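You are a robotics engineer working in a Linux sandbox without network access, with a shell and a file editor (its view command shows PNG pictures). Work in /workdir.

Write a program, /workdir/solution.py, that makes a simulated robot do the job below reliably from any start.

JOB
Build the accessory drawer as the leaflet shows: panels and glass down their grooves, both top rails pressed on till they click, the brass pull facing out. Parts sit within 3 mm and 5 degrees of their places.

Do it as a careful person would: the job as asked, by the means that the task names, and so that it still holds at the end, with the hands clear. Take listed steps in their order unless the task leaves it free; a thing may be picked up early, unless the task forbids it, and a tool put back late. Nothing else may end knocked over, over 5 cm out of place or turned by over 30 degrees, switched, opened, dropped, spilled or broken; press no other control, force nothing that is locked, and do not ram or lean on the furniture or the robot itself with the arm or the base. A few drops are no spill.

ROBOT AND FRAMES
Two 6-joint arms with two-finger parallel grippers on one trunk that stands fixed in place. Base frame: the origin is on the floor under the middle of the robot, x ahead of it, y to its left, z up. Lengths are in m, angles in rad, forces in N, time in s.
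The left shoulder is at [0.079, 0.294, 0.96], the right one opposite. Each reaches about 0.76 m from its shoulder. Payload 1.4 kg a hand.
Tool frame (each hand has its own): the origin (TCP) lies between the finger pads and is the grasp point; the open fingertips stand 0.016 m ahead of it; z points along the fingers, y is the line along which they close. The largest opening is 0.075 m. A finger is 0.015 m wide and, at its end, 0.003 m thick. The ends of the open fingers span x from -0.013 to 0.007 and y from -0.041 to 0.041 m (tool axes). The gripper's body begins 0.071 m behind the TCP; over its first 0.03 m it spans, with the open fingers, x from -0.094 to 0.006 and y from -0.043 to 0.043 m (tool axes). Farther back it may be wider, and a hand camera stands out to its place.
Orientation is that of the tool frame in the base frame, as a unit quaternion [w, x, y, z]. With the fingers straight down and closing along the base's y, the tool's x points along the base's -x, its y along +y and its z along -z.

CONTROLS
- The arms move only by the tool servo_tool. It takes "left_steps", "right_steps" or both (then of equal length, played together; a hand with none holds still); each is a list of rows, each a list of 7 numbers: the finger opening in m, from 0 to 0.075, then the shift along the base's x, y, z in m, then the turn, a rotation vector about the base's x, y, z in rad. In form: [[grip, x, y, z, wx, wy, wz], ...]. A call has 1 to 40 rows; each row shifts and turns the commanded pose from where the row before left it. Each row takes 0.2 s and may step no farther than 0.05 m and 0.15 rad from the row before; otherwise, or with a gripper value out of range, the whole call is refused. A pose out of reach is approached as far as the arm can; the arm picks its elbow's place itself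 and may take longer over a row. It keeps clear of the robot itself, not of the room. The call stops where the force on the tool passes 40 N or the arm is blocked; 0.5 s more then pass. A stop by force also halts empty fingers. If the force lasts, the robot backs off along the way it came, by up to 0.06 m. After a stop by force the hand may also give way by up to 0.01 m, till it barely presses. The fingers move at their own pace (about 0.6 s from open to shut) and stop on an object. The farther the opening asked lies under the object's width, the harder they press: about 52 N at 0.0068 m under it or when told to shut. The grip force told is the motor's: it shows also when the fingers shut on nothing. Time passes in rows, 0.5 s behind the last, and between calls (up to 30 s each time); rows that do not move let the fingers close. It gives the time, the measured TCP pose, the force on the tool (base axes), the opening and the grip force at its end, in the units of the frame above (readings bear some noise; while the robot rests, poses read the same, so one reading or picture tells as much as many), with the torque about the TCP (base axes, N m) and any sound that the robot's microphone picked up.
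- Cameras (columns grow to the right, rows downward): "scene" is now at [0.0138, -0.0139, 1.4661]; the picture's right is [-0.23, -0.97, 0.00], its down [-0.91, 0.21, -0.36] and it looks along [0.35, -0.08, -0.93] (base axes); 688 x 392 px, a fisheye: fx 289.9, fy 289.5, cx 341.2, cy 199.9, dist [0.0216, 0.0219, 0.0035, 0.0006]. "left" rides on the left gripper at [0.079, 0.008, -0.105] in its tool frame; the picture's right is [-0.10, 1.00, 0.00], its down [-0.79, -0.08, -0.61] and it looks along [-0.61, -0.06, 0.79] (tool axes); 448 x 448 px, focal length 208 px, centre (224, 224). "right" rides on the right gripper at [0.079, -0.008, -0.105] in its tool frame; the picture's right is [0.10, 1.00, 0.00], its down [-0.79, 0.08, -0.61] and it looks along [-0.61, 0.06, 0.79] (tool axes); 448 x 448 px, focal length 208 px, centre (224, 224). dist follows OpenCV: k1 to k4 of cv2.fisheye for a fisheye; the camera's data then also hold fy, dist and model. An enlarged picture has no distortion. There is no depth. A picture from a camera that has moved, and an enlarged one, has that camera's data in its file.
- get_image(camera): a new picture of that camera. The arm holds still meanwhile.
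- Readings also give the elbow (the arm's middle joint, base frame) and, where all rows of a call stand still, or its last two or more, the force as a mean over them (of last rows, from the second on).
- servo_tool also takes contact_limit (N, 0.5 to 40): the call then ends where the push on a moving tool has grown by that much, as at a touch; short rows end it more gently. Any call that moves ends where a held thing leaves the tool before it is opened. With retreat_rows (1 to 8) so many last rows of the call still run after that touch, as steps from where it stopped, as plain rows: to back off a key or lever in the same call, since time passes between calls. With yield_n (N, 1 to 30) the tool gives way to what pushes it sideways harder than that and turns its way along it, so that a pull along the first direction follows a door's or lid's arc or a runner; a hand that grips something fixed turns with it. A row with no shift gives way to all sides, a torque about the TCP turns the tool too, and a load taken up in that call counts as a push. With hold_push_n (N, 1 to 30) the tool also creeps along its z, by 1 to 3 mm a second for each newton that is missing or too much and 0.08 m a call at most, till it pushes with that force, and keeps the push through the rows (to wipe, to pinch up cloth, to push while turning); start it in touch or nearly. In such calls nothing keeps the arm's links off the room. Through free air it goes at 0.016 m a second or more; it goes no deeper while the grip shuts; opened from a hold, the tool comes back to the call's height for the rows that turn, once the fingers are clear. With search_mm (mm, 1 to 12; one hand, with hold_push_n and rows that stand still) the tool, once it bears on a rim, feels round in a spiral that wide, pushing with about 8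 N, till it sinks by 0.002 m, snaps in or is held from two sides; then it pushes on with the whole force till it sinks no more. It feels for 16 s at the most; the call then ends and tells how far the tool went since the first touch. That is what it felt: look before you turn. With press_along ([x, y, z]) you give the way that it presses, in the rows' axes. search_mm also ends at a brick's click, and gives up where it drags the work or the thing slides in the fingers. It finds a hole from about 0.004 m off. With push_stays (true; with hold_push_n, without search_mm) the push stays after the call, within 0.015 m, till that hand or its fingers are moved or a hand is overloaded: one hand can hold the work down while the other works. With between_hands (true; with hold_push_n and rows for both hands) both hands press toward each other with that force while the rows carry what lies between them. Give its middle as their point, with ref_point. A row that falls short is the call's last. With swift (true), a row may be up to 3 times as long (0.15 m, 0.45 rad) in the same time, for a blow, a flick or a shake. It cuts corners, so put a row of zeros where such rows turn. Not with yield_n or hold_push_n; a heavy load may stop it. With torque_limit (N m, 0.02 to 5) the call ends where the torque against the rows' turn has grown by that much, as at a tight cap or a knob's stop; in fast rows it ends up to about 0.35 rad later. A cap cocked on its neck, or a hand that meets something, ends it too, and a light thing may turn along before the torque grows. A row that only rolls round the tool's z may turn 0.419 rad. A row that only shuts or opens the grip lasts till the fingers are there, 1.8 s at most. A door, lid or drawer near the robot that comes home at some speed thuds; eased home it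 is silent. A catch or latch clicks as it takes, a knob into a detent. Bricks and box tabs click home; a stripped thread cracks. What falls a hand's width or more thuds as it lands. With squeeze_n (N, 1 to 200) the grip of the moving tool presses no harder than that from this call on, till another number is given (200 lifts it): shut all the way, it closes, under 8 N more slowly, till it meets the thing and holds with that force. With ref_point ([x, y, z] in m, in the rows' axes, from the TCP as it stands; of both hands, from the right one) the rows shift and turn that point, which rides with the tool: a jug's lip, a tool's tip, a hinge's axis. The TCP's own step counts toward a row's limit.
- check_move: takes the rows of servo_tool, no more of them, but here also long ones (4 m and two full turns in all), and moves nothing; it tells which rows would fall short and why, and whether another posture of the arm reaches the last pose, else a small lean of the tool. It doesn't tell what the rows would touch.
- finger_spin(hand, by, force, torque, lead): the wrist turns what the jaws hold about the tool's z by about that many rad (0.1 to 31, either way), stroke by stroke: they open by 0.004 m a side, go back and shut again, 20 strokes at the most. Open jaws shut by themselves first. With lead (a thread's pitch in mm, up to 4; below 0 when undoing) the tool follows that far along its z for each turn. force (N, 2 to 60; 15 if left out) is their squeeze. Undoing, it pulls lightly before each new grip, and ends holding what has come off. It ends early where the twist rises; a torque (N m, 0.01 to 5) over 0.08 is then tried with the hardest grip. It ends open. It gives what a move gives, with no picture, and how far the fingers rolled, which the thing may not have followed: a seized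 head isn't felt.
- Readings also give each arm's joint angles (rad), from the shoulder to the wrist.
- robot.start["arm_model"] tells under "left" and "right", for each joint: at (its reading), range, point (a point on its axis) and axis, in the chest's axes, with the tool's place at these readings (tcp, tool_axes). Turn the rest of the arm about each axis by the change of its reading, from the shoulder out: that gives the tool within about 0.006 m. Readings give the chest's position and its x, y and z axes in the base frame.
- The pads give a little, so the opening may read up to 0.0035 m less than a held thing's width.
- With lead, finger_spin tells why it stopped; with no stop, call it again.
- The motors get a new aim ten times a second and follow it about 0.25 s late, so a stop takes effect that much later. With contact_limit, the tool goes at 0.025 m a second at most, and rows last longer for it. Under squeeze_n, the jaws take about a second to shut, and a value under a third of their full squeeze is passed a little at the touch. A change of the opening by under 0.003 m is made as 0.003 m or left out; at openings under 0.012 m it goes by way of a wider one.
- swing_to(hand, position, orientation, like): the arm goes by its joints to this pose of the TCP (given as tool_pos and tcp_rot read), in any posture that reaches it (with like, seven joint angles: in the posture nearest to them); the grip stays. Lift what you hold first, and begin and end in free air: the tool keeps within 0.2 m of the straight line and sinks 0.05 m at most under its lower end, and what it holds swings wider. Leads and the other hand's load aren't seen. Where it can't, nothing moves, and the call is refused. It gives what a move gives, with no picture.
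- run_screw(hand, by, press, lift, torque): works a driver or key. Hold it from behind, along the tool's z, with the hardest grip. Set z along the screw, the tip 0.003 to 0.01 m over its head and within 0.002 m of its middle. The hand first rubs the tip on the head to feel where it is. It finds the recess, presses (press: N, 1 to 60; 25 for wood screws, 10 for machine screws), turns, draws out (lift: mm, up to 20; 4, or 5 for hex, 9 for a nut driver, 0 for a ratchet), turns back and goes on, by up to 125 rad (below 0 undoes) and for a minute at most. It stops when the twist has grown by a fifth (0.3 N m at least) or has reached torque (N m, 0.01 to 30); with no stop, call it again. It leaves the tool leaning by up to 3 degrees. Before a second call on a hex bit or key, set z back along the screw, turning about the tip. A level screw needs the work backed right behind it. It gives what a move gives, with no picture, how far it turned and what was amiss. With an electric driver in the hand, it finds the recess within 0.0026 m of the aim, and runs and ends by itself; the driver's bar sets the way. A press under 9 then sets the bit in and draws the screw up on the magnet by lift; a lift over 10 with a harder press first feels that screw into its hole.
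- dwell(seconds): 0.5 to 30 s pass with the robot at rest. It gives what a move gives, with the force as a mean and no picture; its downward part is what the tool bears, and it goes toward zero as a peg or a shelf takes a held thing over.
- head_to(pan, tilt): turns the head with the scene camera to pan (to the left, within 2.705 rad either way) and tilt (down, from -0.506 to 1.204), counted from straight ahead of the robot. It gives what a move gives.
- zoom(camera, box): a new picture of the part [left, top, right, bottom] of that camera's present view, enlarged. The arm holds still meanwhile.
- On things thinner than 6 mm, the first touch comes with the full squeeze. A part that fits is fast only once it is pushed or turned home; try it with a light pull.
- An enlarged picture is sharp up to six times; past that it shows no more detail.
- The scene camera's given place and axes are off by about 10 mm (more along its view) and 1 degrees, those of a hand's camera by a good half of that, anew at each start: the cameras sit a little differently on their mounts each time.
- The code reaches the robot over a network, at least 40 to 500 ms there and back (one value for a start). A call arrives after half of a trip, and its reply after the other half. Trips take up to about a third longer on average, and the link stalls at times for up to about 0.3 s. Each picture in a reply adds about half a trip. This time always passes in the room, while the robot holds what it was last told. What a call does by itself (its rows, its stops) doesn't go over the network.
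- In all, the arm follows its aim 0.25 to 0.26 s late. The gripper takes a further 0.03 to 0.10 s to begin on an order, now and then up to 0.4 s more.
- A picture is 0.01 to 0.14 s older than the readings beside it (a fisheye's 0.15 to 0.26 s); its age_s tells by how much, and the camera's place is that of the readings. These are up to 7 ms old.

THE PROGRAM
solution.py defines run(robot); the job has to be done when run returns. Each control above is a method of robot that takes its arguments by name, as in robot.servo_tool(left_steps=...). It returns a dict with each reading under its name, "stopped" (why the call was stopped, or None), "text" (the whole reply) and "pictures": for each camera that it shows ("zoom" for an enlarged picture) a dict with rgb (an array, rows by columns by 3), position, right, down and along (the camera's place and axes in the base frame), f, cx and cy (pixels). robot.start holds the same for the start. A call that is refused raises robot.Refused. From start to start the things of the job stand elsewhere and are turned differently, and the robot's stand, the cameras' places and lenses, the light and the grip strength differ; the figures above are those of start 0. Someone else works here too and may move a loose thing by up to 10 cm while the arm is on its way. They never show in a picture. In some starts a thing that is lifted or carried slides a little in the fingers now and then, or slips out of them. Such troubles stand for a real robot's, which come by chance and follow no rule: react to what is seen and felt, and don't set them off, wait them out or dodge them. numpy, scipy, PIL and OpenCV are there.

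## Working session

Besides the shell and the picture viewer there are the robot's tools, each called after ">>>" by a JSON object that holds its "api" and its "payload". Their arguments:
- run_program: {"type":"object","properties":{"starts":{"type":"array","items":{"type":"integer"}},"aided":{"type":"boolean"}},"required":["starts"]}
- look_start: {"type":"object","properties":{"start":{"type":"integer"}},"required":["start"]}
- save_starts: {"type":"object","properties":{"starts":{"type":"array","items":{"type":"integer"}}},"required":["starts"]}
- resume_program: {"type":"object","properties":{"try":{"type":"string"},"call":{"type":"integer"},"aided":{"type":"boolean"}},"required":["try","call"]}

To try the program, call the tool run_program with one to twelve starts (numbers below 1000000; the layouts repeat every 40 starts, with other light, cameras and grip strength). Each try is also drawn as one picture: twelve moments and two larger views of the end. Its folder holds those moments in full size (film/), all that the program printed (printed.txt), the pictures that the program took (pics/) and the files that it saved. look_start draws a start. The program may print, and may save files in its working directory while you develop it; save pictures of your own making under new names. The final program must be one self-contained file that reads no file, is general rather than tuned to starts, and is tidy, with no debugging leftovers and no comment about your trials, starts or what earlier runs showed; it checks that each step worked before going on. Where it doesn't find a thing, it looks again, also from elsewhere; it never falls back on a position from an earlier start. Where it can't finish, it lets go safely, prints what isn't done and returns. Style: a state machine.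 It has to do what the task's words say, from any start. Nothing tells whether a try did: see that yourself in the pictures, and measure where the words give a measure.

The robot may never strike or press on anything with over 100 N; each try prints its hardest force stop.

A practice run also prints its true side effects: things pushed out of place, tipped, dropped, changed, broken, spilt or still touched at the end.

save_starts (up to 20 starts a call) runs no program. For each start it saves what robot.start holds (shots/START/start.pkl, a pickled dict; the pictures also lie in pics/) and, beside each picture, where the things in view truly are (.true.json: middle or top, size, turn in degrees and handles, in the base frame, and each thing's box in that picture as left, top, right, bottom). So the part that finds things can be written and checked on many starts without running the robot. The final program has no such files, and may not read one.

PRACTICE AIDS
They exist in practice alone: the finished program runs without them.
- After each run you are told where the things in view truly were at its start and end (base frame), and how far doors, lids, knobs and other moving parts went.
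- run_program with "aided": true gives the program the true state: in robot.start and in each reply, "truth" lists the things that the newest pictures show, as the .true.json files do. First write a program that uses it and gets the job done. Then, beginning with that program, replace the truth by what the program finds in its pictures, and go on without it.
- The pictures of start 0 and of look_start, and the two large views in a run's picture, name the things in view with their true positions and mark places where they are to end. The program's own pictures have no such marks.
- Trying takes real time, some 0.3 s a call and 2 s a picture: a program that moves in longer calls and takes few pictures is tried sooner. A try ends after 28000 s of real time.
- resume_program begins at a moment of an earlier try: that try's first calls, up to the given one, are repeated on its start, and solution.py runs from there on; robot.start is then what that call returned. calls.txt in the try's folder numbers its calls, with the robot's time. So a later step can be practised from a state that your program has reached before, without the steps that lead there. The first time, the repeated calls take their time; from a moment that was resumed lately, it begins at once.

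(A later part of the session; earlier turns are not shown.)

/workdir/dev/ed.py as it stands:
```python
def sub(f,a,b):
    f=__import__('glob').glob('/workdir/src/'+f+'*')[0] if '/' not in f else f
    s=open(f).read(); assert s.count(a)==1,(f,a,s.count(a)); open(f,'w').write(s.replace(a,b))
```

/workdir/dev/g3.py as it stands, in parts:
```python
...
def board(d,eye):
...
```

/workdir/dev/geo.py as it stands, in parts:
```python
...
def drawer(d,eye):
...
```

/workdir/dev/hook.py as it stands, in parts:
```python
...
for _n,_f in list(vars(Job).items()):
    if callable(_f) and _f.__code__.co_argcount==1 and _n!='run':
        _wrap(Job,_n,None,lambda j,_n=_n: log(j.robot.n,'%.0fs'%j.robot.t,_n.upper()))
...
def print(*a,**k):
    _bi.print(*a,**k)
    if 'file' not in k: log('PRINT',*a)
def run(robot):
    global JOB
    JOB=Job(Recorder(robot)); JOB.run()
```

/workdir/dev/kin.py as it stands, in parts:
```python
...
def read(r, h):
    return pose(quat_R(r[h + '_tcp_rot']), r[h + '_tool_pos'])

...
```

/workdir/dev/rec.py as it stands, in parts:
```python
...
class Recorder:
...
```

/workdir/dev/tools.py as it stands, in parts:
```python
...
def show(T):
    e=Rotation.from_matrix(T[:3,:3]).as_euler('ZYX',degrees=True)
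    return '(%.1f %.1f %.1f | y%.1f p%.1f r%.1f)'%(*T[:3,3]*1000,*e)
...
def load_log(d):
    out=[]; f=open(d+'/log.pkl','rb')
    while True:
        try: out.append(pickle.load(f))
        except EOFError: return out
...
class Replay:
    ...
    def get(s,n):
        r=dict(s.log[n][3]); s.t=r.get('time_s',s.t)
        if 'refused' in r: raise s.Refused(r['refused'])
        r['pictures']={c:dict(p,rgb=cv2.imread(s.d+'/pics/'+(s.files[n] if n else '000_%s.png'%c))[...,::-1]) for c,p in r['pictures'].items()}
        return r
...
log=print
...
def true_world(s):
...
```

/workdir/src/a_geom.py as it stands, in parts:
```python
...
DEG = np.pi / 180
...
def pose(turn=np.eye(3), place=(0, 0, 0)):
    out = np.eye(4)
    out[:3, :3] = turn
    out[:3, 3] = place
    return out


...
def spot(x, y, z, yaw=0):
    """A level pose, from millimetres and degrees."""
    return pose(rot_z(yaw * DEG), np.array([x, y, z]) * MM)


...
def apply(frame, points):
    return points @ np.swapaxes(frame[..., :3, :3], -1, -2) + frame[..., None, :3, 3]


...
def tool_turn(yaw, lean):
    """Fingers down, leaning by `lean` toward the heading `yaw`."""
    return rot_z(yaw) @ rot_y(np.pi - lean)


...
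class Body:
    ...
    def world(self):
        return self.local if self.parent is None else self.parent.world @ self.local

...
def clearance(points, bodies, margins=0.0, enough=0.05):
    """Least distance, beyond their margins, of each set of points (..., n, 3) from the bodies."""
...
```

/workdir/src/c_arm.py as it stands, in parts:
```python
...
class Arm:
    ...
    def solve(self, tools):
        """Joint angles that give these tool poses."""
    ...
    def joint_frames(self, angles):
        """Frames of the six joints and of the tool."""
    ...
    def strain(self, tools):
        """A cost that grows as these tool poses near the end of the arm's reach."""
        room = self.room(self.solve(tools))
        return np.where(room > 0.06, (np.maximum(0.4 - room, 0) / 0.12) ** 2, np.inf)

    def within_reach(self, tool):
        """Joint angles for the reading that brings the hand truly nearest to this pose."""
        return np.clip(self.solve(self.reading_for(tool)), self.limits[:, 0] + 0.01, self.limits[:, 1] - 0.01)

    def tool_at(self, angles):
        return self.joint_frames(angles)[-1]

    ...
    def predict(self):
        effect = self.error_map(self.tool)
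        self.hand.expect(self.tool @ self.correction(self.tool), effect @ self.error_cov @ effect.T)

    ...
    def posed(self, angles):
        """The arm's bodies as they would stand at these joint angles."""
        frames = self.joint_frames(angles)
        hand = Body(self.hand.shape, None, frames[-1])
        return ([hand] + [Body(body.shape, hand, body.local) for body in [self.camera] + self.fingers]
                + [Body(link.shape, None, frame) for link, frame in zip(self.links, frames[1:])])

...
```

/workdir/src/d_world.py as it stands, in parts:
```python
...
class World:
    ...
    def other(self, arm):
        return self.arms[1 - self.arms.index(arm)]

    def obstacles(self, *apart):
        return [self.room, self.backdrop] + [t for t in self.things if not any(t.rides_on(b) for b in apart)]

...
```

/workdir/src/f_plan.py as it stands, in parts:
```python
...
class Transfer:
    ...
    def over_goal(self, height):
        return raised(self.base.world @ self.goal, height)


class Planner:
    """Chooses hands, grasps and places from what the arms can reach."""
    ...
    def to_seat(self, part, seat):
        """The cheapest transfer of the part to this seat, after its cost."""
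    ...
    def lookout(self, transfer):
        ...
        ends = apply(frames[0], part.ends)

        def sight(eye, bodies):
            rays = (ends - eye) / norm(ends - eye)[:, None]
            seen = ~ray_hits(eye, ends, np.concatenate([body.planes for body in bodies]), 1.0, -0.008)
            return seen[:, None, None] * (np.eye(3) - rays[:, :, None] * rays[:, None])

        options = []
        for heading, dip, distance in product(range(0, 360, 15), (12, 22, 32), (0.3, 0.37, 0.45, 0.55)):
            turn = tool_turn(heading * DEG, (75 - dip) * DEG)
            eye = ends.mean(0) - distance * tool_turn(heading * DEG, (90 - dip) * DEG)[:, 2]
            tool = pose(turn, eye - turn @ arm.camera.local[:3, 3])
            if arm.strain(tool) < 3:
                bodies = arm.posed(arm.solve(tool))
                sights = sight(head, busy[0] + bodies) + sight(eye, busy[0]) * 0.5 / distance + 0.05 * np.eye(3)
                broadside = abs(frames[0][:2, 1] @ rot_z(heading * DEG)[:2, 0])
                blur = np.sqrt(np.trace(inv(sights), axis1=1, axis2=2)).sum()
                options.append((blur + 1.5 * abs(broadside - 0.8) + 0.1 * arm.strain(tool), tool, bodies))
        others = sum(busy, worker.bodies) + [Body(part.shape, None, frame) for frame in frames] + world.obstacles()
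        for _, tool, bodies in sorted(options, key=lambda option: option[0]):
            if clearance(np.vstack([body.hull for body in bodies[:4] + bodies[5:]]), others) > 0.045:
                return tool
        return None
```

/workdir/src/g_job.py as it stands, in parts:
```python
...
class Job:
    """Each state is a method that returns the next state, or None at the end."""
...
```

```bash
cd /workdir && python3 - <<'E'
exec(open('dev/ed.py').read())
sub('f',"(12, 22, 32), (0.3, 0.37, 0.45, 0.55)","(12, 22, 32, 42, 52), (0.25, 0.3, 0.37, 0.45, 0.55)")
sub('f',"blur + 1.5 * abs(broadside - 0.8) + 0.1 * arm.strain(tool)","blur + 1.5 * abs(broadside - 0.8) + 0.1 * arm.strain(tool) + (distance < 0.3)")
E
export OMP_NUM_THREADS=1 OPENBLAS_NUM_THREADS=1; (python3 dev/simplan.py 0 1 2 3 4 7 8 9 12 16 18 > /tmp/p1.txt 2>&1 & python3 dev/simplan.py 21 24 26 28 30 31 33 34 35 38 39 > /tmp/p2.txt 2>&1; wait); cat /tmp/p1.txt /tmp/p2.txt; dev/mk
```

```text
0 DRAGR 6>-36,y0(l7) R3.0/36 L1.4/29 L2.1/36 R1.2/29 STAGEL rail(9.4) L2.0/36 R0.2/29 L0.1/36 23s
1 DRAGL 2>-28,y0(l0) R0.9/29 L1.4/31 L0.3/28 R0.1/29 L0.3/28 R0.0/29 STAGER pull(2.9) R0.1/34 20s
2 DRAGL -0>-48,y-50(l0) R0.1/36 L0.3/NO L0.4/29 R0.1/28 L0.3/29 R0.0/29 L0.0/34 18s
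3 R2.2/36 R1.3/29 L0.4/28 R0.0/36 L0.3/29 R0.0/36 R4.8/34 15s
4 DRAGL -90>-66,y0(l0) R0.1/36 L0.3/NO L1.3/29 R0.1/29 L0.9/29 R0.0/36 L0.3/36 18s
7 DRAGR -89>-47,y-50(l0) R0.1/36 L1.0/NO L0.9/29 R0.1/29 L0.7/29 R0.0/29 L0.0/34 21s
8 R0.5/29 L2.0/29 L0.1/31 R0.1/29 L1.4/29 R0.0/34 DRAGL 106>100,y-50(l0) L3.9/NO 13s
9 R0.0/36 R1.4/29 L0.3/29 R0.7/36 L0.3/29 R0.0/28 STAGER pull(0.1) R0.8/29 15s
12 STAGER pull(0.0) DRAGL 171>147,y-50(l0) R0.1/34 L0.3/28 L1.4/NO R0.3/29 L0.3/29 R0.0/29 R0.1/29 24s
16 DRAGR -104>-116,y-50(l0) R0.1/29 R2.1/29 L0.3/NO R0.7/29 L0.1/31 R0.7/29 L1.4/29 21s
18 DRAGR 90>0,y-50(l0) R0.7/36 R2.1/28 L0.1/28 R0.0/34 L0.1/29 R0.0/28 STAGEL pull(6.7) L0.1/31 21s
21 DRAGR 92>-118,y-50(l28) R0.1/29 R1.3/29 L0.7/31 R0.4/29 L0.4/NO R0.6/29 L1.8/28 17s
24 DRAGR 104>-40,y-50(l49) R0.1/36 L1.4/NO L0.5/29 R0.1/34 L0.3/29 R0.0/29 L0.1/34 22s
26 R0.0/29 R0.7/29 L0.3/NO R0.2/29 L0.3/NO R0.3/36 STAGEL pull(0.3) L1.2/28 15s
28 STAGEL pull(0.0) DRAGL -1>-37,y-25(l0) R0.3/36 L0.9/31 L0.3/29 R0.1/29 L0.5/29 R0.0/29 L0.0/34 25s
30 R0.7/36 R1.3/28 L0.1/28 R0.0/34 L0.1/28 R0.0/28 STAGEL pull(6.7) L2.1/31 14s
31 DRAGR 0>-36,y-50(l0) R1.3/29 L2.7/31 L1.8/29 R0.3/29 L1.4/29 R0.1/29 STAGEL pull(6.0) L0.2/29 19s
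33 STAGEL pull(6.1) DRAGR 0>-42,y-50(l0) R0.3/29 L1.4/31 L0.9/29 R0.1/29 L0.9/29 R0.1/29 L0.0/34 21s
34 DRAGL -76>-106,y-50(l0) R0.0/29 R1.0/29 L0.3/NO R0.2/29 L0.1/NO R0.3/36 L0.3/28 21s
35 DRAGR 4>-32,y0(l0) R3.0/29 L1.3/29 L1.4/36 R0.9/29 L1.3/36 R0.1/29 L0.3/36 15s
38 DRAGL 98>-4,y-25(l0) R0.3/36 R1.4/28 L0.1/28 R0.0/42 STAGEL rail(10.0) L0.0/28 R0.0/28 L0.5/NO 28s
39 R1.7/36 R1.3/29 L0.3/28 R0.0/36 L0.3/29 R0.0/36 STAGEL pull(6.1) L1.2/27 15s
```

>>> {"api": "run_program", "payload": {"starts": [5,7], "aided": true}}

```text
start 5: the program crashed; ended at 42 s after 31 calls; force stops 0; side effects: gd back is still touched; picture: runs/013_start5/film.png
truly, at the start (base frame, m): drawer floor middle [0.429, -0.092, 0.796], turned -91.0 degrees; side panel middle [0.463, 0.123, 0.784], turned -91.0 degrees; side panel middle [0.463, 0.188, 0.784], turned -91.0 degrees; back panel middle [0.425, -0.372, 0.784], turned -1.0 degrees; glass pane middle [0.426, -0.307, 0.784], turned -1.0 degrees; brass pull middle [0.274, 0.118, 0.758], turned -154.0 degrees; top rail middle [0.459, 0.319, 0.758], turned 35.0 degrees; top rail middle [0.454, -0.451, 0.762], turned -105.0 degrees; grey work board middle [0.429, -0.092, 0.752], turned -91.0 degrees
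truly, at the end (base frame, m): drawer floor middle [0.429, -0.092, 0.796], turned -91.0 degrees; side panel middle [0.463, 0.123, 0.784], turned -91.0 degrees; side panel middle [0.463, 0.188, 0.784], turned -91.0 degrees; back panel middle [0.534, -0.098, 0.901], turned 89.0 degrees; glass pane middle [0.426, -0.307, 0.784], turned -1.0 degrees; brass pull middle [0.274, 0.118, 0.758], turned -154.0 degrees; top rail middle [0.459, 0.319, 0.758], turned 35.0 degrees; top rail middle [0.454, -0.451, 0.762], turned -105.0 degrees; grey work board middle [0.429, -0.092, 0.752], turned -91.0 degrees; white lounge t-shirt middle [0.738, -0.183, 0.784], its own corners (two of the hem, then the upper outer ends) [[0.832, -0.175, 0.743], [0.728, -0.201, 0.742], [0.819, -0.054, 0.752], [0.807, -0.242, 0.741]], the middle of its top edge [0.628, -0.151, 0.745], 12% lying open; olive lounge shorts middle [0.749, 0.134, 0.77], its own corners (two of the hem, then the upper outer ends) [[0.798, 0.126, 0.741], [0.794, 0.237, 0.741], [0.678, 0.259, 0.744], [0.652, 0.118, 0.743]], the middle of its top edge [0.726, 0.216, 0.741], 19% lying open
Traceback (most recent call last):
  File "solution.py", line 1713, in run
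    JOB=Job(Recorder(robot)); JOB.run()
                              ~~~~~~~^^
  File "solution.py", line 1431, in run
    state = state()
  File "solution.py", line 1685, in g
    r=f(s,*a,**k)
  File "solution.py", line 1575, in align
    self.measure(self.STEADY * (1 if attempt else 4))
    ~~~~~~~~~~~~^^^^^^^^^^^^^^^^^^^^^^^^^^^^^^^^^^^^^
  File "solution.py", line 1684, in g
    if before: before(s,*a,**k)
               ~~~~~~^^^^^^^^^^
  File "solution.py", line 1706, in <lambda>
    _wrap(Job,_n,None,lambda j,_n=_n: log(j.robot.n,'%.0fs'%j.robot.t,_n.upper()))
                                                                      ^^^^^^^^
AttributeError: 'numpy.ndarray' object has no attribute 'upper'

start 7: the program crashed; ended at 135 s after 64 calls; force stops 0; side effects: gd back is still touched; picture: runs/013_start7/film.png
truly, at the start (base frame, m): drawer floor middle [0.455, -0.059, 0.796], turned -179.0 degrees; side panel middle [0.469, 0.13, 0.784], turned -90.0 degrees; side panel middle [0.468, 0.195, 0.784], turned -90.0 degrees; back panel middle [0.442, -0.365, 0.784], turned 0.0 degrees; glass pane middle [0.441, -0.3, 0.784], turned 0.0 degrees; brass pull middle [0.288, 0.243, 0.756], turned -69.0 degrees; top rail middle [0.438, 0.27, 0.762], turned -90.0 degrees; top rail middle [0.401, -0.491, 0.758], turned 47.0 degrees; grey work board middle [0.44, -0.085, 0.752], turned -90.0 degrees
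truly, at the end (base frame, m): drawer floor middle [0.389, -0.086, 0.796], turned -137.0 degrees; side panel middle [0.469, 0.13, 0.784], turned -90.0 degrees; side panel middle [0.468, 0.195, 0.784], turned -90.0 degrees; back panel middle [0.46, -0.157, 0.904], turned 43.0 degrees; glass pane middle [0.441, -0.3, 0.784], turned 0.0 degrees; brass pull middle [0.288, 0.243, 0.756], turned -69.0 degrees; top rail middle [0.438, 0.27, 0.762], turned -90.0 degrees; top rail middle [0.4, -0.491, 0.758], turned 47.0 degrees; grey work board middle [0.44, -0.085, 0.752], turned -90.0 degrees; white lounge t-shirt middle [0.738, -0.183, 0.784], its own corners (two of the hem, then the upper outer ends) [[0.832, -0.175, 0.743], [0.728, -0.201, 0.742], [0.819, -0.054, 0.752], [0.807, -0.242, 0.741]], the middle of its top edge [0.628, -0.151, 0.745], 12% lying open; olive lounge shorts middle [0.749, 0.134, 0.77], its own corners (two of the hem, then the upper outer ends) [[0.798, 0.126, 0.741], [0.794, 0.237, 0.741], [0.678, 0.259, 0.744], [0.652, 0.118, 0.743]], the middle of its top edge [0.726, 0.216, 0.741], 19% lying open
Traceback (most recent call last):
  File "solution.py", line 1713, in run
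    JOB=Job(Recorder(robot)); JOB.run()
                              ~~~~~~~^^
  File "solution.py", line 1431, in run
    state = state()
  File "solution.py", line 1685, in g
    r=f(s,*a,**k)
  File "solution.py", line 1575, in align
    self.measure(self.STEADY * (1 if attempt else 4))
    ~~~~~~~~~~~~^^^^^^^^^^^^^^^^^^^^^^^^^^^^^^^^^^^^^
  File "solution.py", line 1684, in g
    if before: before(s,*a,**k)
               ~~~~~~^^^^^^^^^^
  File "solution.py", line 1706, in <lambda>
    _wrap(Job,_n,None,lambda j,_n=_n: log(j.robot.n,'%.0fs'%j.robot.t,_n.upper()))
                                                                      ^^^^^^^^
AttributeError: 'numpy.ndarray' object has no attribute 'upper'
```

```bash
cd /workdir && d=$(ls -d runs/*start5 | tail -1); cat $d/printed.txt | tail; grep -v obs $d/dbg.txt | cut -c1-130 | head -70
```

```text
  File "solution.py", line 1575, in align
    self.measure(self.STEADY * (1 if attempt else 4))
    ~~~~~~~~~~~~^^^^^^^^^^^^^^^^^^^^^^^^^^^^^^^^^^^^^
  File "solution.py", line 1684, in g
    if before: before(s,*a,**k)
               ~~~~~~^^^^^^^^^^
  File "solution.py", line 1706, in <lambda>
    _wrap(Job,_n,None,lambda j,_n=_n: log(j.robot.n,'%.0fs'%j.robot.t,_n.upper()))
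                                                                      ^^^^^^^^
AttributeError: 'numpy.ndarray' object has no attribute 'upper'
0 0s WAKE
4 8s SURVEY
   8 best drawer floor [0.88 0.82 0.82] (418.0 -91.8 748.0 | y-91.1 p-0.0 r0.0)
   8 best back panel [0.98] (413.0 -372.6 783.6 | y-1.1 p-0.0 r-0.1)
   8 best first side panel [0.83] (452.3 123.4 783.6 | y-1.1 p0.0 r-0.1)
   8 best second side panel [0.83] (453.6 188.6 783.6 | y-1.1 p-0.0 r-0.1)
   8 best glass pane [0.88] (414.4 -307.5 783.6 | y-1.1 p-0.0 r-0.4)
   12 best drawer floor [0.64 0.55] (418.1 -91.8 748.0 | y-91.0 p-0.0 r0.0)
12 9s LOOK_ROUND
   15 best drawer floor [0.9] (418.0 -91.7 748.0 | y-91.1 p-0.0 r0.0)
   15 best back panel [0.98] (413.0 -372.5 783.6 | y-1.1 p-0.0 r-0.1)
   15 best first side panel [0.82] (452.5 123.5 783.6 | y-1.1 p-0.0 r-0.1)
   15 best second side panel [0.82] (453.8 188.7 783.6 | y-1.1 p-0.0 r-0.1)
   15 best glass pane [0.89] (414.4 -307.4 783.6 | y-1.1 p-0.0 r-0.5)
   16 best first top rail [0.99 0.99 0.81] (444.4 -455.1 757.3 | y164.6 p0.8 r1.1)
   17 best second top rail [0.97 0.95 0.94] (451.8 320.9 755.1 | y127.4 p2.9 r3.9)
   18 best brass pull [0.65 0.6  0.58] (263.7 119.8 756.9 | y-154.5 p2.3 r0.8)
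18 9s PLAN
TASK back panel right to drawer floor take (-7.5 0.0 22.9 | y180.0 p28.0 r180.0) goal (0.0 99.0 51.6 | y180.0 p0.0 r0.0) ()
18 9s APPROACH
20 23s DESCEND
24 27s GRASP
   grip 0.0076
25 28s LIFT
27 30s CARRY
29 36s WATCH
   lookout (392.8 114.8 933.5 | y120.0 p63.0 r180.0)
31 42s ALIGN
```

```bash
cd /workdir && sed -i "s/if callable(_f) and _f.__code__.co_argcount==1 and _n!='run':/if callable(_f) and _f.__code__.co_argcount==1 and _n!='run' and not hasattr(_f,'__wrapped__'):/" dev/hook.py && python3 - <<'E'
exec(open('dev/ed.py').read())
sub('dev/hook.py',"JOB=Job(Recorder(robot)); JOB.run()","""JOB=Job(Recorder(robot))
    try: JOB.run()
    except Exception:
        import traceback; log(traceback.format_exc()); print('CRASH',traceback.format_exc()[-300:])""")
E
dev/mk
cat > /tmp/t1.py <<'E'
exec(open('/workdir/dev/tools.py').read())
for s,yaw,y in ((2,-48,-50),):
    w=true_world(s); P=Planner(w); w.head.local=pose(place=(0.02,0,1.47)); w.drawer.local=w.board.world@spot(0,y,0,yaw)
    for a in w.arms:
        a.tool=a.tool_at(a.rest_angles); a.predict()
        for l,f in zip(a.links,a.joint_frames(a.rest_angles)[1:]): l.local=f
    p=w.parts[1]
    for seat in p.seats[:1]:
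        c,T=P.to_seat(p,seat); print(s,c,T.arm.name,show(T.over_goal(0)),show(T.over_goal(0)@T.hold))
        arm=w.other(T.arm)
        busy=T.arm.posed(T.arm.within_reach(T.over_goal(.07)@T.hold))
        ends = apply(T.over_goal(.07), p.ends)
        for heading, dip, distance in product(range(0, 360, 15), (32,42,52), (0.3, 0.37, 0.45, 0.55)):
            turn = tool_turn(heading * DEG, (75 - dip) * DEG)
            eye = ends.mean(0) - distance * tool_turn(heading * DEG, (90 - dip) * DEG)[:, 2]
            tool = pose(turn, eye - turn @ arm.camera.local[:3, 3])
            if arm.strain(tool)<6:
                b=arm.posed(arm.solve(tool))
                print('  ',heading,dip,distance,arm.strain(tool).round(1),arm.solve(tool),[round(float(clearance(x.hull,busy+w.obstacles())),3) for x in b])
E
python3 /tmp/t1.py | head -30
```

```text
2 0.31360000000000005 left (266.0 -132.4 799.6 | y-49.0 p0.0 r0.0) (263.5 -129.4 822.6 | y131.0 p14.0 r180.0)
   0 32 0.3 1.8 [ 1.577 -0.371  1.98   1.539  0.75   1.58 ] [0.001, 0.04, 0.018, 0.029, 0.016, 0.007, -0.046]
   0 42 0.3 0.7 [ 1.283 -0.394  1.873  1.48   0.549  1.231] [-0.006, 0.04, -0.004, 0.014, 0.015, 0.012, 0.004]
   0 52 0.3 0.9 [ 1.012 -0.302  1.729  1.493  0.338  0.974] [-0.039, 0.04, -0.01, -0.027, 0.018, 0.038, -0.018]
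   15 32 0.3 0.2 [ 1.539 -0.689  2.14   1.427  0.711  1.179] [0.036, 0.05, 0.026, 0.036, 0.008, 0.05, 0.001]
   15 42 0.3 0.0 [ 1.184 -0.599  1.991  1.376  0.449  0.836] [0.002, 0.05, 0.001, 0.011, 0.01, 0.05, 0.011]
   15 52 0.3 0.2 [ 0.935 -0.407  1.804  1.425  0.246  0.633] [-0.037, 0.05, -0.01, -0.034, 0.015, 0.036, -0.01]
   30 32 0.3 0.0 [ 1.263 -1.02   2.246  1.312  0.478  0.588] [0.05, 0.05, 0.048, 0.039, 0.006, 0.05, 0.047]
   30 42 0.3 0.0 [ 0.958 -0.759  2.064  1.304  0.231  0.371] [0.008, 0.05, 0.01, 0.002, 0.007, 0.05, 0.011]
   30 42 0.37 5.3 [ 1.253 -0.825  1.862  1.654  0.371  0.643] [0.05, 0.05, 0.05, 0.05, 0.006, 0.05, 0.045]
   30 52 0.3 0.0 [ 0.817 -0.478  1.849  1.385  0.113  0.272] [-0.038, 0.05, -0.01, -0.04, 0.013, 0.034, -0.006]
   45 32 0.3 0.0 [ 0.463 -1.127  2.271  1.274 -0.218 -0.24 ] [0.037, 0.05, 0.037, 0.027, 0.006, 0.05, 0.05]
   45 42 0.3 0.0 [ 0.614 -0.801  2.08   1.293 -0.093 -0.144] [-0.005, 0.05, 0.019, -0.015, 0.007, 0.05, 0.007]
   45 42 0.37 3.7 [ 0.469 -0.903  1.884  1.607 -0.17  -0.268] [0.044, 0.05, 0.05, 0.034, 0.006, 0.05, 0.05]
   45 52 0.3 0.0 [ 0.672 -0.499  1.861  1.38  -0.044 -0.104] [-0.04, 0.05, -0.013, -0.039, 0.012, 0.031, -0.01]
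   45 52 0.37 5.7 [ 0.634 -0.58   1.662  1.663 -0.059 -0.14 ] [-0.009, 0.05, 0.017, -0.013, 0.01, 0.05, 0.035]
   60 32 0.3 0.1 [-0.081 -0.846  2.192  1.415 -0.664 -0.996] [0.016, 0.05, 0.042, 0.006, 0.006, 0.05, 0.044]
   60 42 0.3 0.0 [ 0.304 -0.697  2.034  1.358 -0.377 -0.656] [-0.018, 0.05, 0.024, -0.023, 0.008, 0.05, -0.01]
   60 52 0.3 0.1 [ 0.53  -0.463  1.838  1.414 -0.194 -0.482] [-0.037, 0.05, -0.013, -0.038, 0.013, 0.026, -0.005]
   75 32 0.3 1.9 [-0.207 -0.507  2.056  1.541 -0.749 -1.496] [0.009, 0.05, 0.041, 0.0, 0.012, 0.05, 0.05]
   75 42 0.3 0.6 [ 0.132 -0.506  1.938  1.465 -0.527 -1.111] [-0.022, 0.05, 0.024, -0.029, 0.012, 0.033, 0.013]
   75 52 0.3 0.7 [ 0.417 -0.38   1.783  1.479 -0.309 -0.851] [-0.039, 0.05, -0.005, -0.037, 0.015, 0.031, -0.022]
   90 32 0.3 5.6 [-0.197 -0.214  1.875  1.661 -0.733 -1.837] [0.007, 0.05, 0.033, 0.004, 0.021, 0.05, 0.05]
   90 42 0.3 3.1 [ 0.069 -0.294  1.804  1.587 -0.574 -1.489] [-0.029, 0.05, 0.02, -0.029, 0.018, 0.043, 0.024]
   90 52 0.3 2.5 [ 0.347 -0.268  1.701  1.565 -0.376 -1.197] [-0.036, 0.05, 0.001, -0.03, 0.019, 0.027, -0.023]
   105 52 0.3 5.7 [ 0.315 -0.143  1.6    1.662 -0.401 -1.513] [-0.033, 0.05, 0.005, -0.022, 0.024, 0.024, -0.018]
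   345 32 0.3 5.9 [ 1.536 -0.099  1.781  1.667  0.727  1.877] [-0.04, -0.031, 0.009, 0.035, 0.026, -0.039, -0.041]
   345 42 0.3 3.5 [ 1.302 -0.187  1.723  1.6    0.576  1.562] [-0.029, -0.022, -0.005, 0.014, 0.022, 0.016, -0.016]
   345 52 0.3 2.9 [ 1.049 -0.18   1.633  1.58   0.387  1.289] [-0.038, -0.008, -0.014, -0.02, 0.022, 0.034, -0.03]
```

>>> {"api": "run_program", "payload": {"starts": [5,7], "aided": true}}

```text
start 5: the program ran to its end; ended at 399 s after 407 calls; force stops 0; side effects: gd pull is still touched; picture: runs/014_start5/film.png
truly, at the start (base frame, m): drawer floor middle [0.429, -0.092, 0.796], turned -91.0 degrees; side panel middle [0.463, 0.123, 0.784], turned -91.0 degrees; side panel middle [0.463, 0.188, 0.784], turned -91.0 degrees; back panel middle [0.425, -0.372, 0.784], turned -1.0 degrees; glass pane middle [0.426, -0.307, 0.784], turned -1.0 degrees; brass pull middle [0.274, 0.118, 0.758], turned -154.0 degrees; top rail middle [0.459, 0.319, 0.758], turned 35.0 degrees; top rail middle [0.454, -0.451, 0.762], turned -105.0 degrees; grey work board middle [0.429, -0.092, 0.752], turned -91.0 degrees
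truly, at the end (base frame, m): drawer floor middle [0.43, -0.092, 0.796], turned -91.0 degrees; side panel middle [0.429, -0.231, 0.8], turned -91.0 degrees; side panel middle [0.432, 0.047, 0.8], turned -91.0 degrees; back panel middle [0.529, -0.092, 0.8], turned 89.0 degrees; glass pane middle [0.33, -0.089, 0.8], turned 89.0 degrees; brass pull middle [0.322, -0.088, 0.873], turned -91.0 degrees; top rail middle [0.432, 0.047, 0.842], turned 89.0 degrees; top rail middle [0.428, -0.231, 0.842], turned -91.0 degrees; grey work board middle [0.429, -0.092, 0.752], turned -91.0 degrees; white lounge t-shirt middle [0.738, -0.183, 0.784], its own corners (two of the hem, then the upper outer ends) [[0.832, -0.175, 0.743], [0.728, -0.201, 0.742], [0.819, -0.054, 0.752], [0.807, -0.242, 0.741]], the middle of its top edge [0.628, -0.151, 0.745], 12% lying open
align: the brass pull or its place is not where it should be
Not done: brass pull.

start 7: the program ran to its end; ended at 430 s after 268 calls; force stops 0; side effects: none; picture: runs/014_start7/film.png
truly, at the start (base frame, m): drawer floor middle [0.455, -0.059, 0.796], turned -179.0 degrees; side panel middle [0.469, 0.13, 0.784], turned -90.0 degrees; side panel middle [0.468, 0.195, 0.784], turned -90.0 degrees; back panel middle [0.442, -0.365, 0.784], turned 0.0 degrees; glass pane middle [0.441, -0.3, 0.784], turned 0.0 degrees; brass pull middle [0.288, 0.243, 0.756], turned -69.0 degrees; top rail middle [0.438, 0.27, 0.762], turned -90.0 degrees; top rail middle [0.401, -0.491, 0.758], turned 47.0 degrees; grey work board middle [0.44, -0.085, 0.752], turned -90.0 degrees
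truly, at the end (base frame, m): drawer floor middle [0.39, -0.086, 0.796], turned -137.0 degrees; side panel middle [0.287, -0.18, 0.8], turned -137.0 degrees; side panel middle [0.492, 0.008, 0.8], turned -137.0 degrees; back panel middle [0.457, -0.158, 0.8], turned 43.0 degrees; glass pane middle [0.435, -0.303, 0.784], turned 0.0 degrees; brass pull middle [0.288, 0.243, 0.756], turned -69.0 degrees; top rail middle [0.438, 0.27, 0.762], turned -90.0 degrees; top rail middle [0.401, -0.492, 0.758], turned 47.0 degrees
carry: the right arm was stopped: stopped in row 2 (right hand): the held thing left the tool; the commanded pose is now the measured one
look_round: the glass pane is not to be seen
look_round: the glass pane is not to be seen
look_round: the glass pane is not to be seen
look_round: the glass pane is not to be seen
look_round: the glass pane is not to be seen
look_round: the glass pane is not to be seen
look_round: the glass pane is not to be seen
Not done: glass pane, first top rail, second top rail, brass pull.
```

```bash
cd /workdir && d=$(ls -d runs/*start5 | tail -1); grep -v -e obs -e best $d/dbg.txt | cut -c1-130 | sed -n '10,$p' | grep -v -e DESCEND -e GRASP -e LIFT -e CARRY -e WATCH -e PLAN -e APPROACH | head -120
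```

```text
   lookout (392.8 114.7 933.5 | y120.0 p63.0 r180.0)
31 42s ALIGN
      OFF [ -4.9  -4.1 102.7  -4.9  -4.  101.4] roll 0.7 lead [ 0. -0. -0.] inhand [0.56 0.31 0.97 deg -3.0 -2.2 -2.2 mm]
      OFF [-1.5  2.2 75.3 -1.5  2.3 74.4] roll 0.9 lead [2. 0. 6.] inhand [0.60 0.56 0.76 deg -4.0 -2.3 -2.6 mm]
      OFF [-1.1 -1.5 77.4 -1.1 -1.2 77.6] roll -0.7 lead [2. 1. 4.] inhand [0.26 0.59 0.69 deg -4.6 -2.9 -2.9 mm]
      OFF [ 1.1 -0.8 81.1  1.1 -1.1 81.6] roll -0.3 lead [ 1.  0. -0.] inhand [0.50 0.54 0.69 deg -4.4 -2.8 -2.8 mm]
      OFF [-0.1  1.9 71.7 -0.1  1.5 71.1] roll 0.4 lead [2. 0. 4.] inhand [0.57 0.54 0.74 deg -4.2 -2.6 -3.4 mm]
      OFF [ 0.5  0.2 79.7  0.5 -0.2 79.7] roll -0.2 lead [ 2. -1.  1.] inhand [0.31 0.59 0.76 deg -4.3 -2.9 -2.8 mm]
54 52s ENTER
      OFF [-1.1 -1.  64.3 -1.1 -1.4 63.3] roll 0.1 lead [ 2. -0. -0.] inhand [0.57 0.73 0.59 deg -5.6 -3.9 -3.5 mm]
58 54s LOWER
      OFF [-0.4 -1.5 -0.2 -0.4 -0.7 -0. ] roll -0.7 lead [ 1. -0. -3.] inhand [0.06 0.53 0.71 deg -5.3 -2.3 -2.8 mm]
62 58s RELEASE
   grip 0.0323
65 63s CHECK
      OFF [ 0.1 -1.5 -0.2  0.1 -1.1  0. ] roll -0.4 lead [ 1. -1. -1.] inhand [1.07 0.79 0.64 deg -6.7 -1.6 -58.8 mm]
68 63s LOOK_ROUND
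TASK first side panel right to drawer floor take (-24.2 0.0 22.5 | y180.0 p35.0 r180.0) goal (139.0 0.0 51.6 | y90.0 p0.0 r0.0) ()
   grip 0.0073
   lookout (412.0 -56.7 919.0 | y90.0 p63.0 r180.0)
86 100s ALIGN
      OFF [ -4.1   4.7 110.1  -4.9   3.5  92.3] roll 0.8 lead [ 0. -0.  0.] inhand [0.01 5.12 0.53 deg 1.1 -0.9 -6.0 mm]
      OFF [ 0.3 -0.1 81.   0.3 -0.6 80.4] roll 0.4 lead [ 1. -1.  0.] inhand [0.04 4.97 0.37 deg 1.3 -1.9 -6.2 mm]
      OFF [ 0.4 -0.3 77.5  0.4 -0.5 78.8] roll 0.2 lead [ 0.  0. -1.] inhand [0.43 4.90 0.27 deg 1.2 -1.0 -6.0 mm]
102 106s ENTER
      OFF [ 1.7 -0.2 64.4  1.6 -0.7 66.5] roll 0.1 lead [-0. -0. -3.] inhand [0.18 4.84 0.28 deg 1.3 -1.5 -5.5 mm]
106 108s LOWER
      OFF [ 1.8 -0.1 -0.   1.8  0.2 -0.2] roll -0.0 lead [-1.  0. -7.] inhand [-0.06 5.77 0.30 deg 1.2 -0.5 -5.5 mm]
110 112s RELEASE
   grip 0.0323
113 117s CHECK
      OFF [ 1.7  0.2  0.2  1.7  0.3 -0.2] roll 0.2 lead [-2. -1. -2.] inhand [-0.08 6.53 0.20 deg -7.7 -1.9 -61.9 mm]
116 117s LOOK_ROUND
TASK second side panel left to drawer floor take (-3.9 0.0 23.0 | y180.0 p14.0 r180.0) goal (-139.0 0.0 51.6 | y90.0 p0.0 r0.0) ()
   grip 0.0073
   lookout (347.0 -71.0 945.1 | y-120.0 p53.0 r-180.0)
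134 148s ALIGN
      OFF [  1.5  -0.2 105.8   1.5  -0.2 107.4] roll -0.7 lead [0. 0. 0.] inhand [0.18 0.27 -0.22 deg 0.3 1.2 1.2 mm]
      OFF [ 0.3  0.9 75.   0.3  0.8 74.9] roll 0.1 lead [-0. -1.  1.] inhand [0.20 0.26 -0.18 deg -0.2 1.2 0.7 mm]
      OFF [-0.2  0.6 75.8 -0.2  0.2 75.2] roll 0.2 lead [-0. -1.  2.] inhand [0.14 0.28 -0.33 deg -0.1 1.6 0.5 mm]
150 153s ENTER
      OFF [ 0.2  0.4 64.8  0.2  0.2 64.6] roll 0.1 lead [-0. -1.  1.] inhand [0.12 0.26 -0.28 deg -0.2 1.2 0.5 mm]
154 155s LOWER
      OFF [ 1.  -0.1  0.2  1.   0.3 -0.4] roll 0.1 lead [-1. -1. -3.] inhand [0.03 0.42 -0.17 deg -0.1 1.0 0.2 mm]
158 159s RELEASE
   grip 0.0323
161 164s CHECK
      OFF [ 1.   0.2 -0.   1.   0.3 -0.3] roll -0.1 lead [-1. -2.  5.] inhand [-0.80 0.28 -0.35 deg -1.6 -1.2 -50.3 mm]
164 164s LOOK_ROUND
TASK glass pane right to drawer floor take (-0.0 0.0 22.0 | y180.0 p0.0 r180.0) goal (0.0 -99.0 51.6 | y180.0 p0.0 r0.0) ()
   grip 0.0036
   lookout (253.0 143.4 933.5 | y105.0 p63.0 r180.0)
182 198s ALIGN
      OFF [ -0.4  -2.2 102.6  -0.4  -7.2  99.1] roll 0.4 lead [0. 0. 0.] inhand [0.69 0.82 -0.10 deg -0.9 -2.5 2.2 mm]
      OFF [-1.2 -0.1 81.8 -1.2  0.2 81.8] roll 0.2 lead [-0.  1. -1.] inhand [0.66 0.58 0.01 deg -1.1 -2.4 1.9 mm]
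      OFF [ 0.9  0.  76.4  0.8  0.2 80.2] roll 0.0 lead [ 1.  1. -1.] inhand [0.54 0.01 -0.18 deg -0.7 -2.9 2.9 mm]
      OFF [-0.8 -1.  75.8 -0.9  2.5 79.1] roll -0.1 lead [ 0.  1. -2.] inhand [0.56 -0.46 0.52 deg -1.8 -2.0 3.6 mm]
      OFF [ 0.2 -0.5 75.3  0.2  1.2 76.6] roll -0.0 lead [ 0.  1. -1.] inhand [0.49 -0.43 0.59 deg -2.0 -1.8 3.4 mm]
      OFF [-0.2  0.4 77.3 -0.2 -0.1 76.4] roll -0.1 lead [ 1.  1. -1.] inhand [0.48 -0.46 0.57 deg -2.0 -1.9 3.3 mm]
205 207s ENTER
      OFF [ 0.5  0.1 64.3  0.5 -0.2 64. ] roll -0.1 lead [ 0. -0. -3.] inhand [0.50 -0.49 0.61 deg -2.1 -1.7 3.2 mm]
209 210s LOWER
      OFF [ 0.6 -0.1  0.5  0.6  0.1  0.2] roll -0.1 lead [ 0. -0. -7.] inhand [0.43 -0.56 0.63 deg -1.7 -2.1 2.8 mm]
213 213s RELEASE
   grip 0.0277
216 218s CHECK
      OFF [ 0.9  0.1 -0.3  0.9  0.1  0.2] roll -0.0 lead [ 1.  1. -1.] inhand [0.24 -0.90 0.56 deg -0.1 -3.0 -53.8 mm]
219 218s LOOK_ROUND
TASK first top rail right to drawer floor take (0.0 -0.0 11.8 | y-0.0 p0.0 r180.0) goal (139.0 0.0 94.0 | y-90.0 p0.0 r0.0) ()
   grip 0.0215
   lookout (325.5 -81.6 928.1 | y120.0 p63.0 r180.0)
243 257s ALIGN
      OFF [-2.   4.6 40.1 -2.   2.3 39.2] roll -0.1 lead [0. 0. 0.] inhand [-1.16 0.52 0.63 deg -0.1 0.3 -1.7 mm]
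      OFF [ 0.1 -0.7 22.2  0.1 -0.3 19.8] roll -0.4 lead [ 1.  0. -2.] inhand [-1.37 0.64 0.27 deg -0.3 0.5 -1.0 mm]
      OFF [-0.6 -0.9 15.4 -0.6 -0.1 13.8] roll -0.3 lead [ 0.  0. -4.] inhand [-1.35 0.65 0.53 deg -0.5 -0.1 -1.2 mm]
      OFF [ 0.8 -0.6 11.5  0.8 -1.1 12.9] roll 0.2 lead [ 1. -0. -2.] inhand [-1.29 0.69 0.65 deg -0.4 -0.3 -1.3 mm]
      OFF [ 0.1 -1.  11.5  0.1 -0.5 12.1] roll 0.3 lead [ 1. -1. -1.] inhand [-1.19 0.56 0.53 deg 0.1 -0.9 -1.9 mm]
      OFF [ 0.7 -1.3 11.8  0.7 -0.1 12.5] roll 0.0 lead [ 1. -1.  0.] inhand [-1.12 0.55 0.76 deg -0.1 -1.1 -1.7 mm]
      OFF [ 0.3 -0.2 12.7  0.3 -0.  13. ] roll 0.2 lead [ 2. -1.  1.] inhand [-1.12 0.63 0.83 deg -0.3 -1.4 -1.6 mm]
270 267s ENTER
      OFF [ 0.1  0.   6.   0.  -0.   4.8] roll 0.2 lead [ 1. -1. -4.] inhand [-0.99 0.61 0.77 deg 0.1 -1.0 -1.2 mm]
      OFF [-0.2  0.   2.1 -0.2 -0.2  0.7] roll -0.6 lead [ 1. -1. -5.] inhand [-1.78 0.57 0.72 deg 0.1 -1.0 -0.7 mm]
278 271s LOWER
      OFF [-0.3  0.1  2.4 -0.3 -0.2  0.3] roll -0.9 lead [  1.  -1. -11.] inhand [-2.03 0.49 0.71 deg 0.6 -1.2 -0.8 mm]
      OFF [-0.3  0.1  2.3 -0.3 -0.2  0.2] roll -0.9 lead [  1.  -1. -15.] inhand [-2.06 0.51 0.70 deg 0.3 -1.3 -0.4 mm]
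      OFF [-0.3  0.2  2.4 -0.3 -0.2  0.1] roll -0.9 lead [  1.  -1. -20.] inhand [-1.90 0.33 0.67 deg 0.5 -0.7 -0.1 mm]
290 277s PRESS
   push 10 [ 1.98  0.69 10.56] (428.9 -230.3 853.2 | y179.6 p1.3 r179.3)
   push 1 [-0.75  0.13  5.56] (429.0 -230.1 854.1 | y179.7 p1.0 r179.3)
   293 HEARD snap
   push 19 [ 1.4   0.37 14.02] (429.0 -230.3 851.4 | y179.6 p1.3 r179.2)
   push 1 [-1.85 -0.06  6.71] (428.9 -230.0 853.0 | y179.6 p1.1 r179.0)
294 288s RELEASE
   grip 0.037
296 291s CHECK
      OFF [-0.2  0.2  0.4 -0.2 -0.4  0.2] roll -0.5 lead [ 1.  0. 18.] inhand [-1.48 1.15 0.45 deg -1.6 -1.9 -37.4 mm]
299 291s LOOK_ROUND
TASK second top rail left to drawer floor take (1.9 -0.0 12.4 | y-0.0 p7.0 r180.0) goal (-139.0 0.0 94.0 | y-90.0 p0.0 r0.0) ()
   grip 0.0211
   lookout (347.1 -71.0 954.2 | y-120.0 p53.0 r-180.0)
317 326s ALIGN
      OFF [-3.3  0.1 42.2 -3.3 -2.1 40. ] roll 0.2 lead [ 1. -0.  1.] inhand [0.20 0.67 -0.19 deg 1.0 -1.2 0.7 mm]
      OFF [-0.3  1.  19.5 -0.3  0.4 18.9] roll -0.1 lead [0. 0. 0.] inhand [0.32 0.62 -0.27 deg 1.3 -1.1 0.8 mm]
      OFF [ 1.1  0.2 11.6  1.1  0.1 11.9] roll 0.0 lead [ 1. -0.  2.] inhand [0.42 0.84 -0.60 deg 1.5 -0.5 0.8 mm]
      OFF [ 0.1  1.  12.9  0.1  1.1 13.1] roll -0.0 lead [1. 1. 3.] inhand [0.46 0.75 -0.36 deg 1.4 -0.7 0.5 mm]
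      OFF [ 0.1  0.9 12.8  0.1  1.3 13.2] roll 0.1 lead [1. 2. 3.] inhand [0.48 0.69 -0.35 deg 1.4 -0.3 0.4 mm]
      OFF [ 1.4 -0.2 10.2  1.3  0.5 11.3] roll -0.1 lead [2. 2. 5.] inhand [0.37 0.63 -0.28 deg 1.5 -0.6 -0.5 mm]
      OFF [ 0.5  0.2 13.4  0.5 -1.1 13.8] roll -0.0 lead [2. 1. 5.] inhand [0.37 0.71 -0.41 deg 1.8 -0.4 0.0 mm]
      OFF [-0.2  0.2 13.7 -0.2 -0.4 13.2] roll -0.0 lead [3. 2. 5.] inhand [0.40 0.60 -0.23 deg 1.2 -0.9 0.2 mm]
348 338s ENTER
      OFF [-0.6  0.2  5.1 -0.6 -0.2  3.6] roll 0.6 lead [2. 1. 1.] inhand [0.92 0.65 -0.42 deg 1.9 0.2 0.3 mm]
      OFF [-0.4  0.4  2.3 -0.4 -0.3  0.6] roll 1.0 lead [2. 1. 0.] inhand [1.34 0.70 -0.47 deg 1.8 -0.0 0.7 mm]
356 342s LOWER
      OFF [-0.5  0.5  2.5 -0.5 -0.2  0.3] roll 1.3 lead [ 2.  1. -5.] inhand [1.48 0.59 -0.51 deg 2.0 0.1 0.7 mm]
      OFF [-0.5  0.5  2.5 -0.6 -0.2  0.2] roll 1.4 lead [  2.   1. -10.] inhand [1.51 0.52 -0.45 deg 1.7 -0.5 1.5 mm]
      OFF [-0.5  0.5  2.5 -0.5 -0.2  0.2] roll 1.5 lead [  3.   2. -15.] inhand [1.44 0.38 -0.34 deg 1.4 -0.9 1.8 mm]
368 347s PRESS
   push 10 [ 2.26 -0.94 10.08] (433.0 44.3 854.1 | y179.1 p8.2 r-179.1)
   push 1 [-2.36  1.58  5.54] (432.7 44.3 854.8 | y179.1 p8.3 r-179.3)
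   371 HEARD snap
```

```bash
cd /workdir && d=runs/014_start7; grep -n "TASK glass" $d/dbg.txt; sed -n '/TASK glass/,$p' $d/dbg.txt | cut -c1-170 | head -30; python3 - <<'E'
exec(open('/workdir/dev/tools.py').read())
L=load_log('runs/014_start7')
for n,name,a,r in L:
    if r.get('stopped'):
        for n2,nm,a2,r2 in L[n-4:n+8]:
            print(n2,nm,r2.get('time_s'),r2.get('right_tool_pos'),r2.get('right_opening'),r2.get('heard'),[(t['centre'],t['tilt']) for t in r2.get('truth',[]) if 'glass' in t['name'] and 'centre' in t])
E
ls $d/film; sed -n '/TASK brass/,$p' runs/014_start5/dbg.txt | cut -c1-220
```

```text
186:TASK glass pane right to drawer floor take (-1.9 0.0 22.6 | y180.0 p7.0 r180.0) goal (0.0 -99.0 51.6 | y180.0 p0.0 r0.0) ()
TASK glass pane right to drawer floor take (-1.9 0.0 22.6 | y180.0 p7.0 r180.0) goal (0.0 -99.0 51.6 | y180.0 p0.0 r0.0) ()
213 358s APPROACH
   215 obs r[-1.43 -5.03 1.65 deg -2.5 -5.6 -3.1 mm] board 0.74 floor 0.54 pane 0.85 d[-0.26 0.00 0.04 deg 0.1 0.9 0.0 mm]
215 365s DESCEND
   217 obs r[-1.52 -5.11 1.72 deg -2.7 -5.5 -2.6 mm] board 0.77 floor 0.61 pane 0.88 d[0.23 -0.00 0.01 deg -0.0 0.1 -0.0 mm]
   219 obs r[-1.68 -4.91 1.71 deg -3.4 -5.6 -2.0 mm] board 0.75 floor 0.78 pane 0.90 d[0.15 0.00 0.01 deg 0.1 -0.2 -0.0 mm]
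219 371s GRASP
   grip 0.0036
220 374s LIFT
   222 obs r[-1.77 -4.80 1.80 deg -2.9 -6.0 -1.4 mm] board 0.76 floor 0.70 pane 0.64 d[0.74 -0.09 0.39 deg 0.0 -2.0 -0.2 mm]
222 376s CARRY
PRINT carry: the right arm was stopped: stopped in row 2 (right hand): the held thing left the tool; the commanded pose is now the measured one
223 378s RECOVER
   grip 0.0281
225 382s LOOK_ROUND
   229 best drawer floor [0.82] (393.8 -91.7 748.0 | y-137.3 p0.0 r0.0)
   229 best glass pane [0.07] (446.6 -307.0 827.4 | y0.4 p0.3 r0.1)
   230 best glass pane [0.48] (244.7 82.7 783.6 | y90.2 p-0.0 r1.5)
   231 best glass pane [0.6] (245.1 -334.1 783.6 | y90.2 p-0.0 r2.8)
   232 best glass pane [0.33] (247.6 56.5 783.6 | y86.3 p0.0 r-0.7)
   232 best first top rail [0.91] (444.3 265.3 760.9 | y180.0 p0.7 r-1.4)
   232 best second top rail [0.95] (404.8 -499.4 756.6 | y137.3 p-4.5 r-9.2)
   232 best brass pull [0.69] (293.8 238.1 756.0 | y-68.4 p1.3 r19.8)
PRINT look_round: the glass pane is not to be seen
232 386s RECOVER
232 386s LOOK_ROUND
   235 best drawer floor [0.82] (393.8 -91.7 748.0 | y-137.3 p0.0 r0.0)
   235 best glass pane [0.51] (443.8 -309.1 783.6 | y0.1 p0.0 r-0.5)
   236 best glass pane [0.45] (244.5 81.8 783.6 | y90.2 p-0.0 r1.7)
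   237 best glass pane [0.6] (245.1 -333.2 783.6 | y90.1 p-0.0 r2.9)
219 get_image None None None None [([0.441, -0.3, 0.784], 0)]
220 servo_tool 373.7 [0.4401, -0.3, 0.8028] 0.0036 None [([0.441, -0.3, 0.784], 1)]
221 servo_tool 375.9 [0.4361, -0.2989, 0.8289] 0.0043 None [([0.435, -0.3, 0.784], 1)]
222 get_image None None None None [([0.435, -0.299, 0.784], 1)]
223 servo_tool 378.1 [0.4412, -0.2997, 0.8471] 0.0 None [([0.435, -0.303, 0.784], 6)]
224 servo_tool 379.8 [0.4412, -0.2994, 0.8468] 0.0281 None [([0.435, -0.303, 0.784], 6)]
225 servo_tool 382.4 [0.4407, -0.3005, 0.8988] 0.0281 None [([0.435, -0.303, 0.784], 6)]
226 servo_tool 386.5 [0.1368, -0.5314, 0.9931] 0.0281 None [([0.435, -0.303, 0.784], 6)]
227 zoom None None None None [([0.435, -0.303, 0.784], 6)]
228 zoom None None None None [([0.435, -0.303, 0.784], 6)]
229 zoom None None None None [([0.435, -0.303, 0.784], 6)]
230 zoom None None None None [([0.435, -0.303, 0.784], 6)]
00_0s.png
01_23s.png
02_52s.png
03_76s.png
04_96s.png
05_135s.png
06_158s.png
07_210s.png
08_249s.png
09_309s.png
10_365s.png
11_430s.png
TASK brass pull right to drawer floor take (0.0 1.4 14.9 | y0.0 p0.0 r175.0) goal (0.0 -105.9 75.8 | y0.0 p0.0 r0.0) ()
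382 373s APPROACH
   384 obs r[2.99 0.49 1.17 deg 10.3 -1.5 0.7 mm] board 0.66 floor 0.78 
   385 best brass pull [0.85 0.85 0.79] (263.6 119.4 755.4 | y-154.5 p3.1 r1.5)
385 380s DESCEND
   387 obs r[2.86 0.23 1.26 deg 9.8 -2.2 0.3 mm] board 0.88 floor 0.00 pull 0.77 d[0.36 -0.19 -0.15 deg -1.2 0.4 0.9 mm]
   389 obs r[2.74 0.22 1.42 deg 9.1 -2.9 0.3 mm] board 0.90 floor 0.00 pull 0.76 d[0.18 -0.08 0.02 deg -0.2 -0.1 0.0 mm]
389 384s GRASP
   grip 0.0241
390 385s LIFT
   392 obs r[2.85 0.15 1.43 deg 7.8 -3.5 0.2 mm] board 0.76 floor 0.00 pull 0.91 d[2.31 1.17 0.58 deg 0.7 0.2 1.7 mm]
392 387s CARRY
   394 obs r[0.88 1.72 1.38 deg 3.9 10.5 2.5 mm] board 0.83 floor 0.89 
   395 obs r[0.84 1.76 1.34 deg 4.3 10.9 2.6 mm] board 0.94 floor 0.92 pull 0.88 d[-0.11 0.03 -0.11 deg 0.0 0.1 -0.4 mm]
395 392s WATCH
   lookout (212.1 77.0 1003.8 | y120.0 p43.0 r180.0)
   397 obs l[0.13 1.15 0.13 deg 9.0 -6.5 -5.4 mm] board 0.86 floor 0.85 
397 398s ALIGN
   401 obs l[0.12 1.06 0.15 deg 9.8 -6.6 -5.4 mm] floor 0.93/0.91/0.96/0.92 pane 0.94/0.94/0.92/0.95 pull 0.02/0.30/0.32/0.00 d[-0.02 -0.11 -0.14 deg -0.1 0.2 -0.7 mm]
   402 obs r[0.99 1.75 1.41 deg 4.1 10.3 2.7 mm] board 0.93 floor 0.90 pull 0.92 d[0.03 -0.09 -0.22 deg 0.1 -0.0 0.8 mm]
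   403 obs l[0.12 1.06 0.16 deg 9.8 -6.7 -5.4 mm] board 0.84 floor 0.83 
   407 obs l[0.12 1.06 0.15 deg 9.9 -6.6 -5.4 mm] floor 0.93/0.92/0.96/0.91 pane 0.95/0.94/0.92/0.95 pull 0.25/0.32/0.30/0.00 d[0.05 -0.37 -0.11 deg 1.1 -0.0 -1.3 mm]
PRINT align: the brass pull or its place is not where it should be
407 398s RECOVER
PRINT Not done: brass pull.
```

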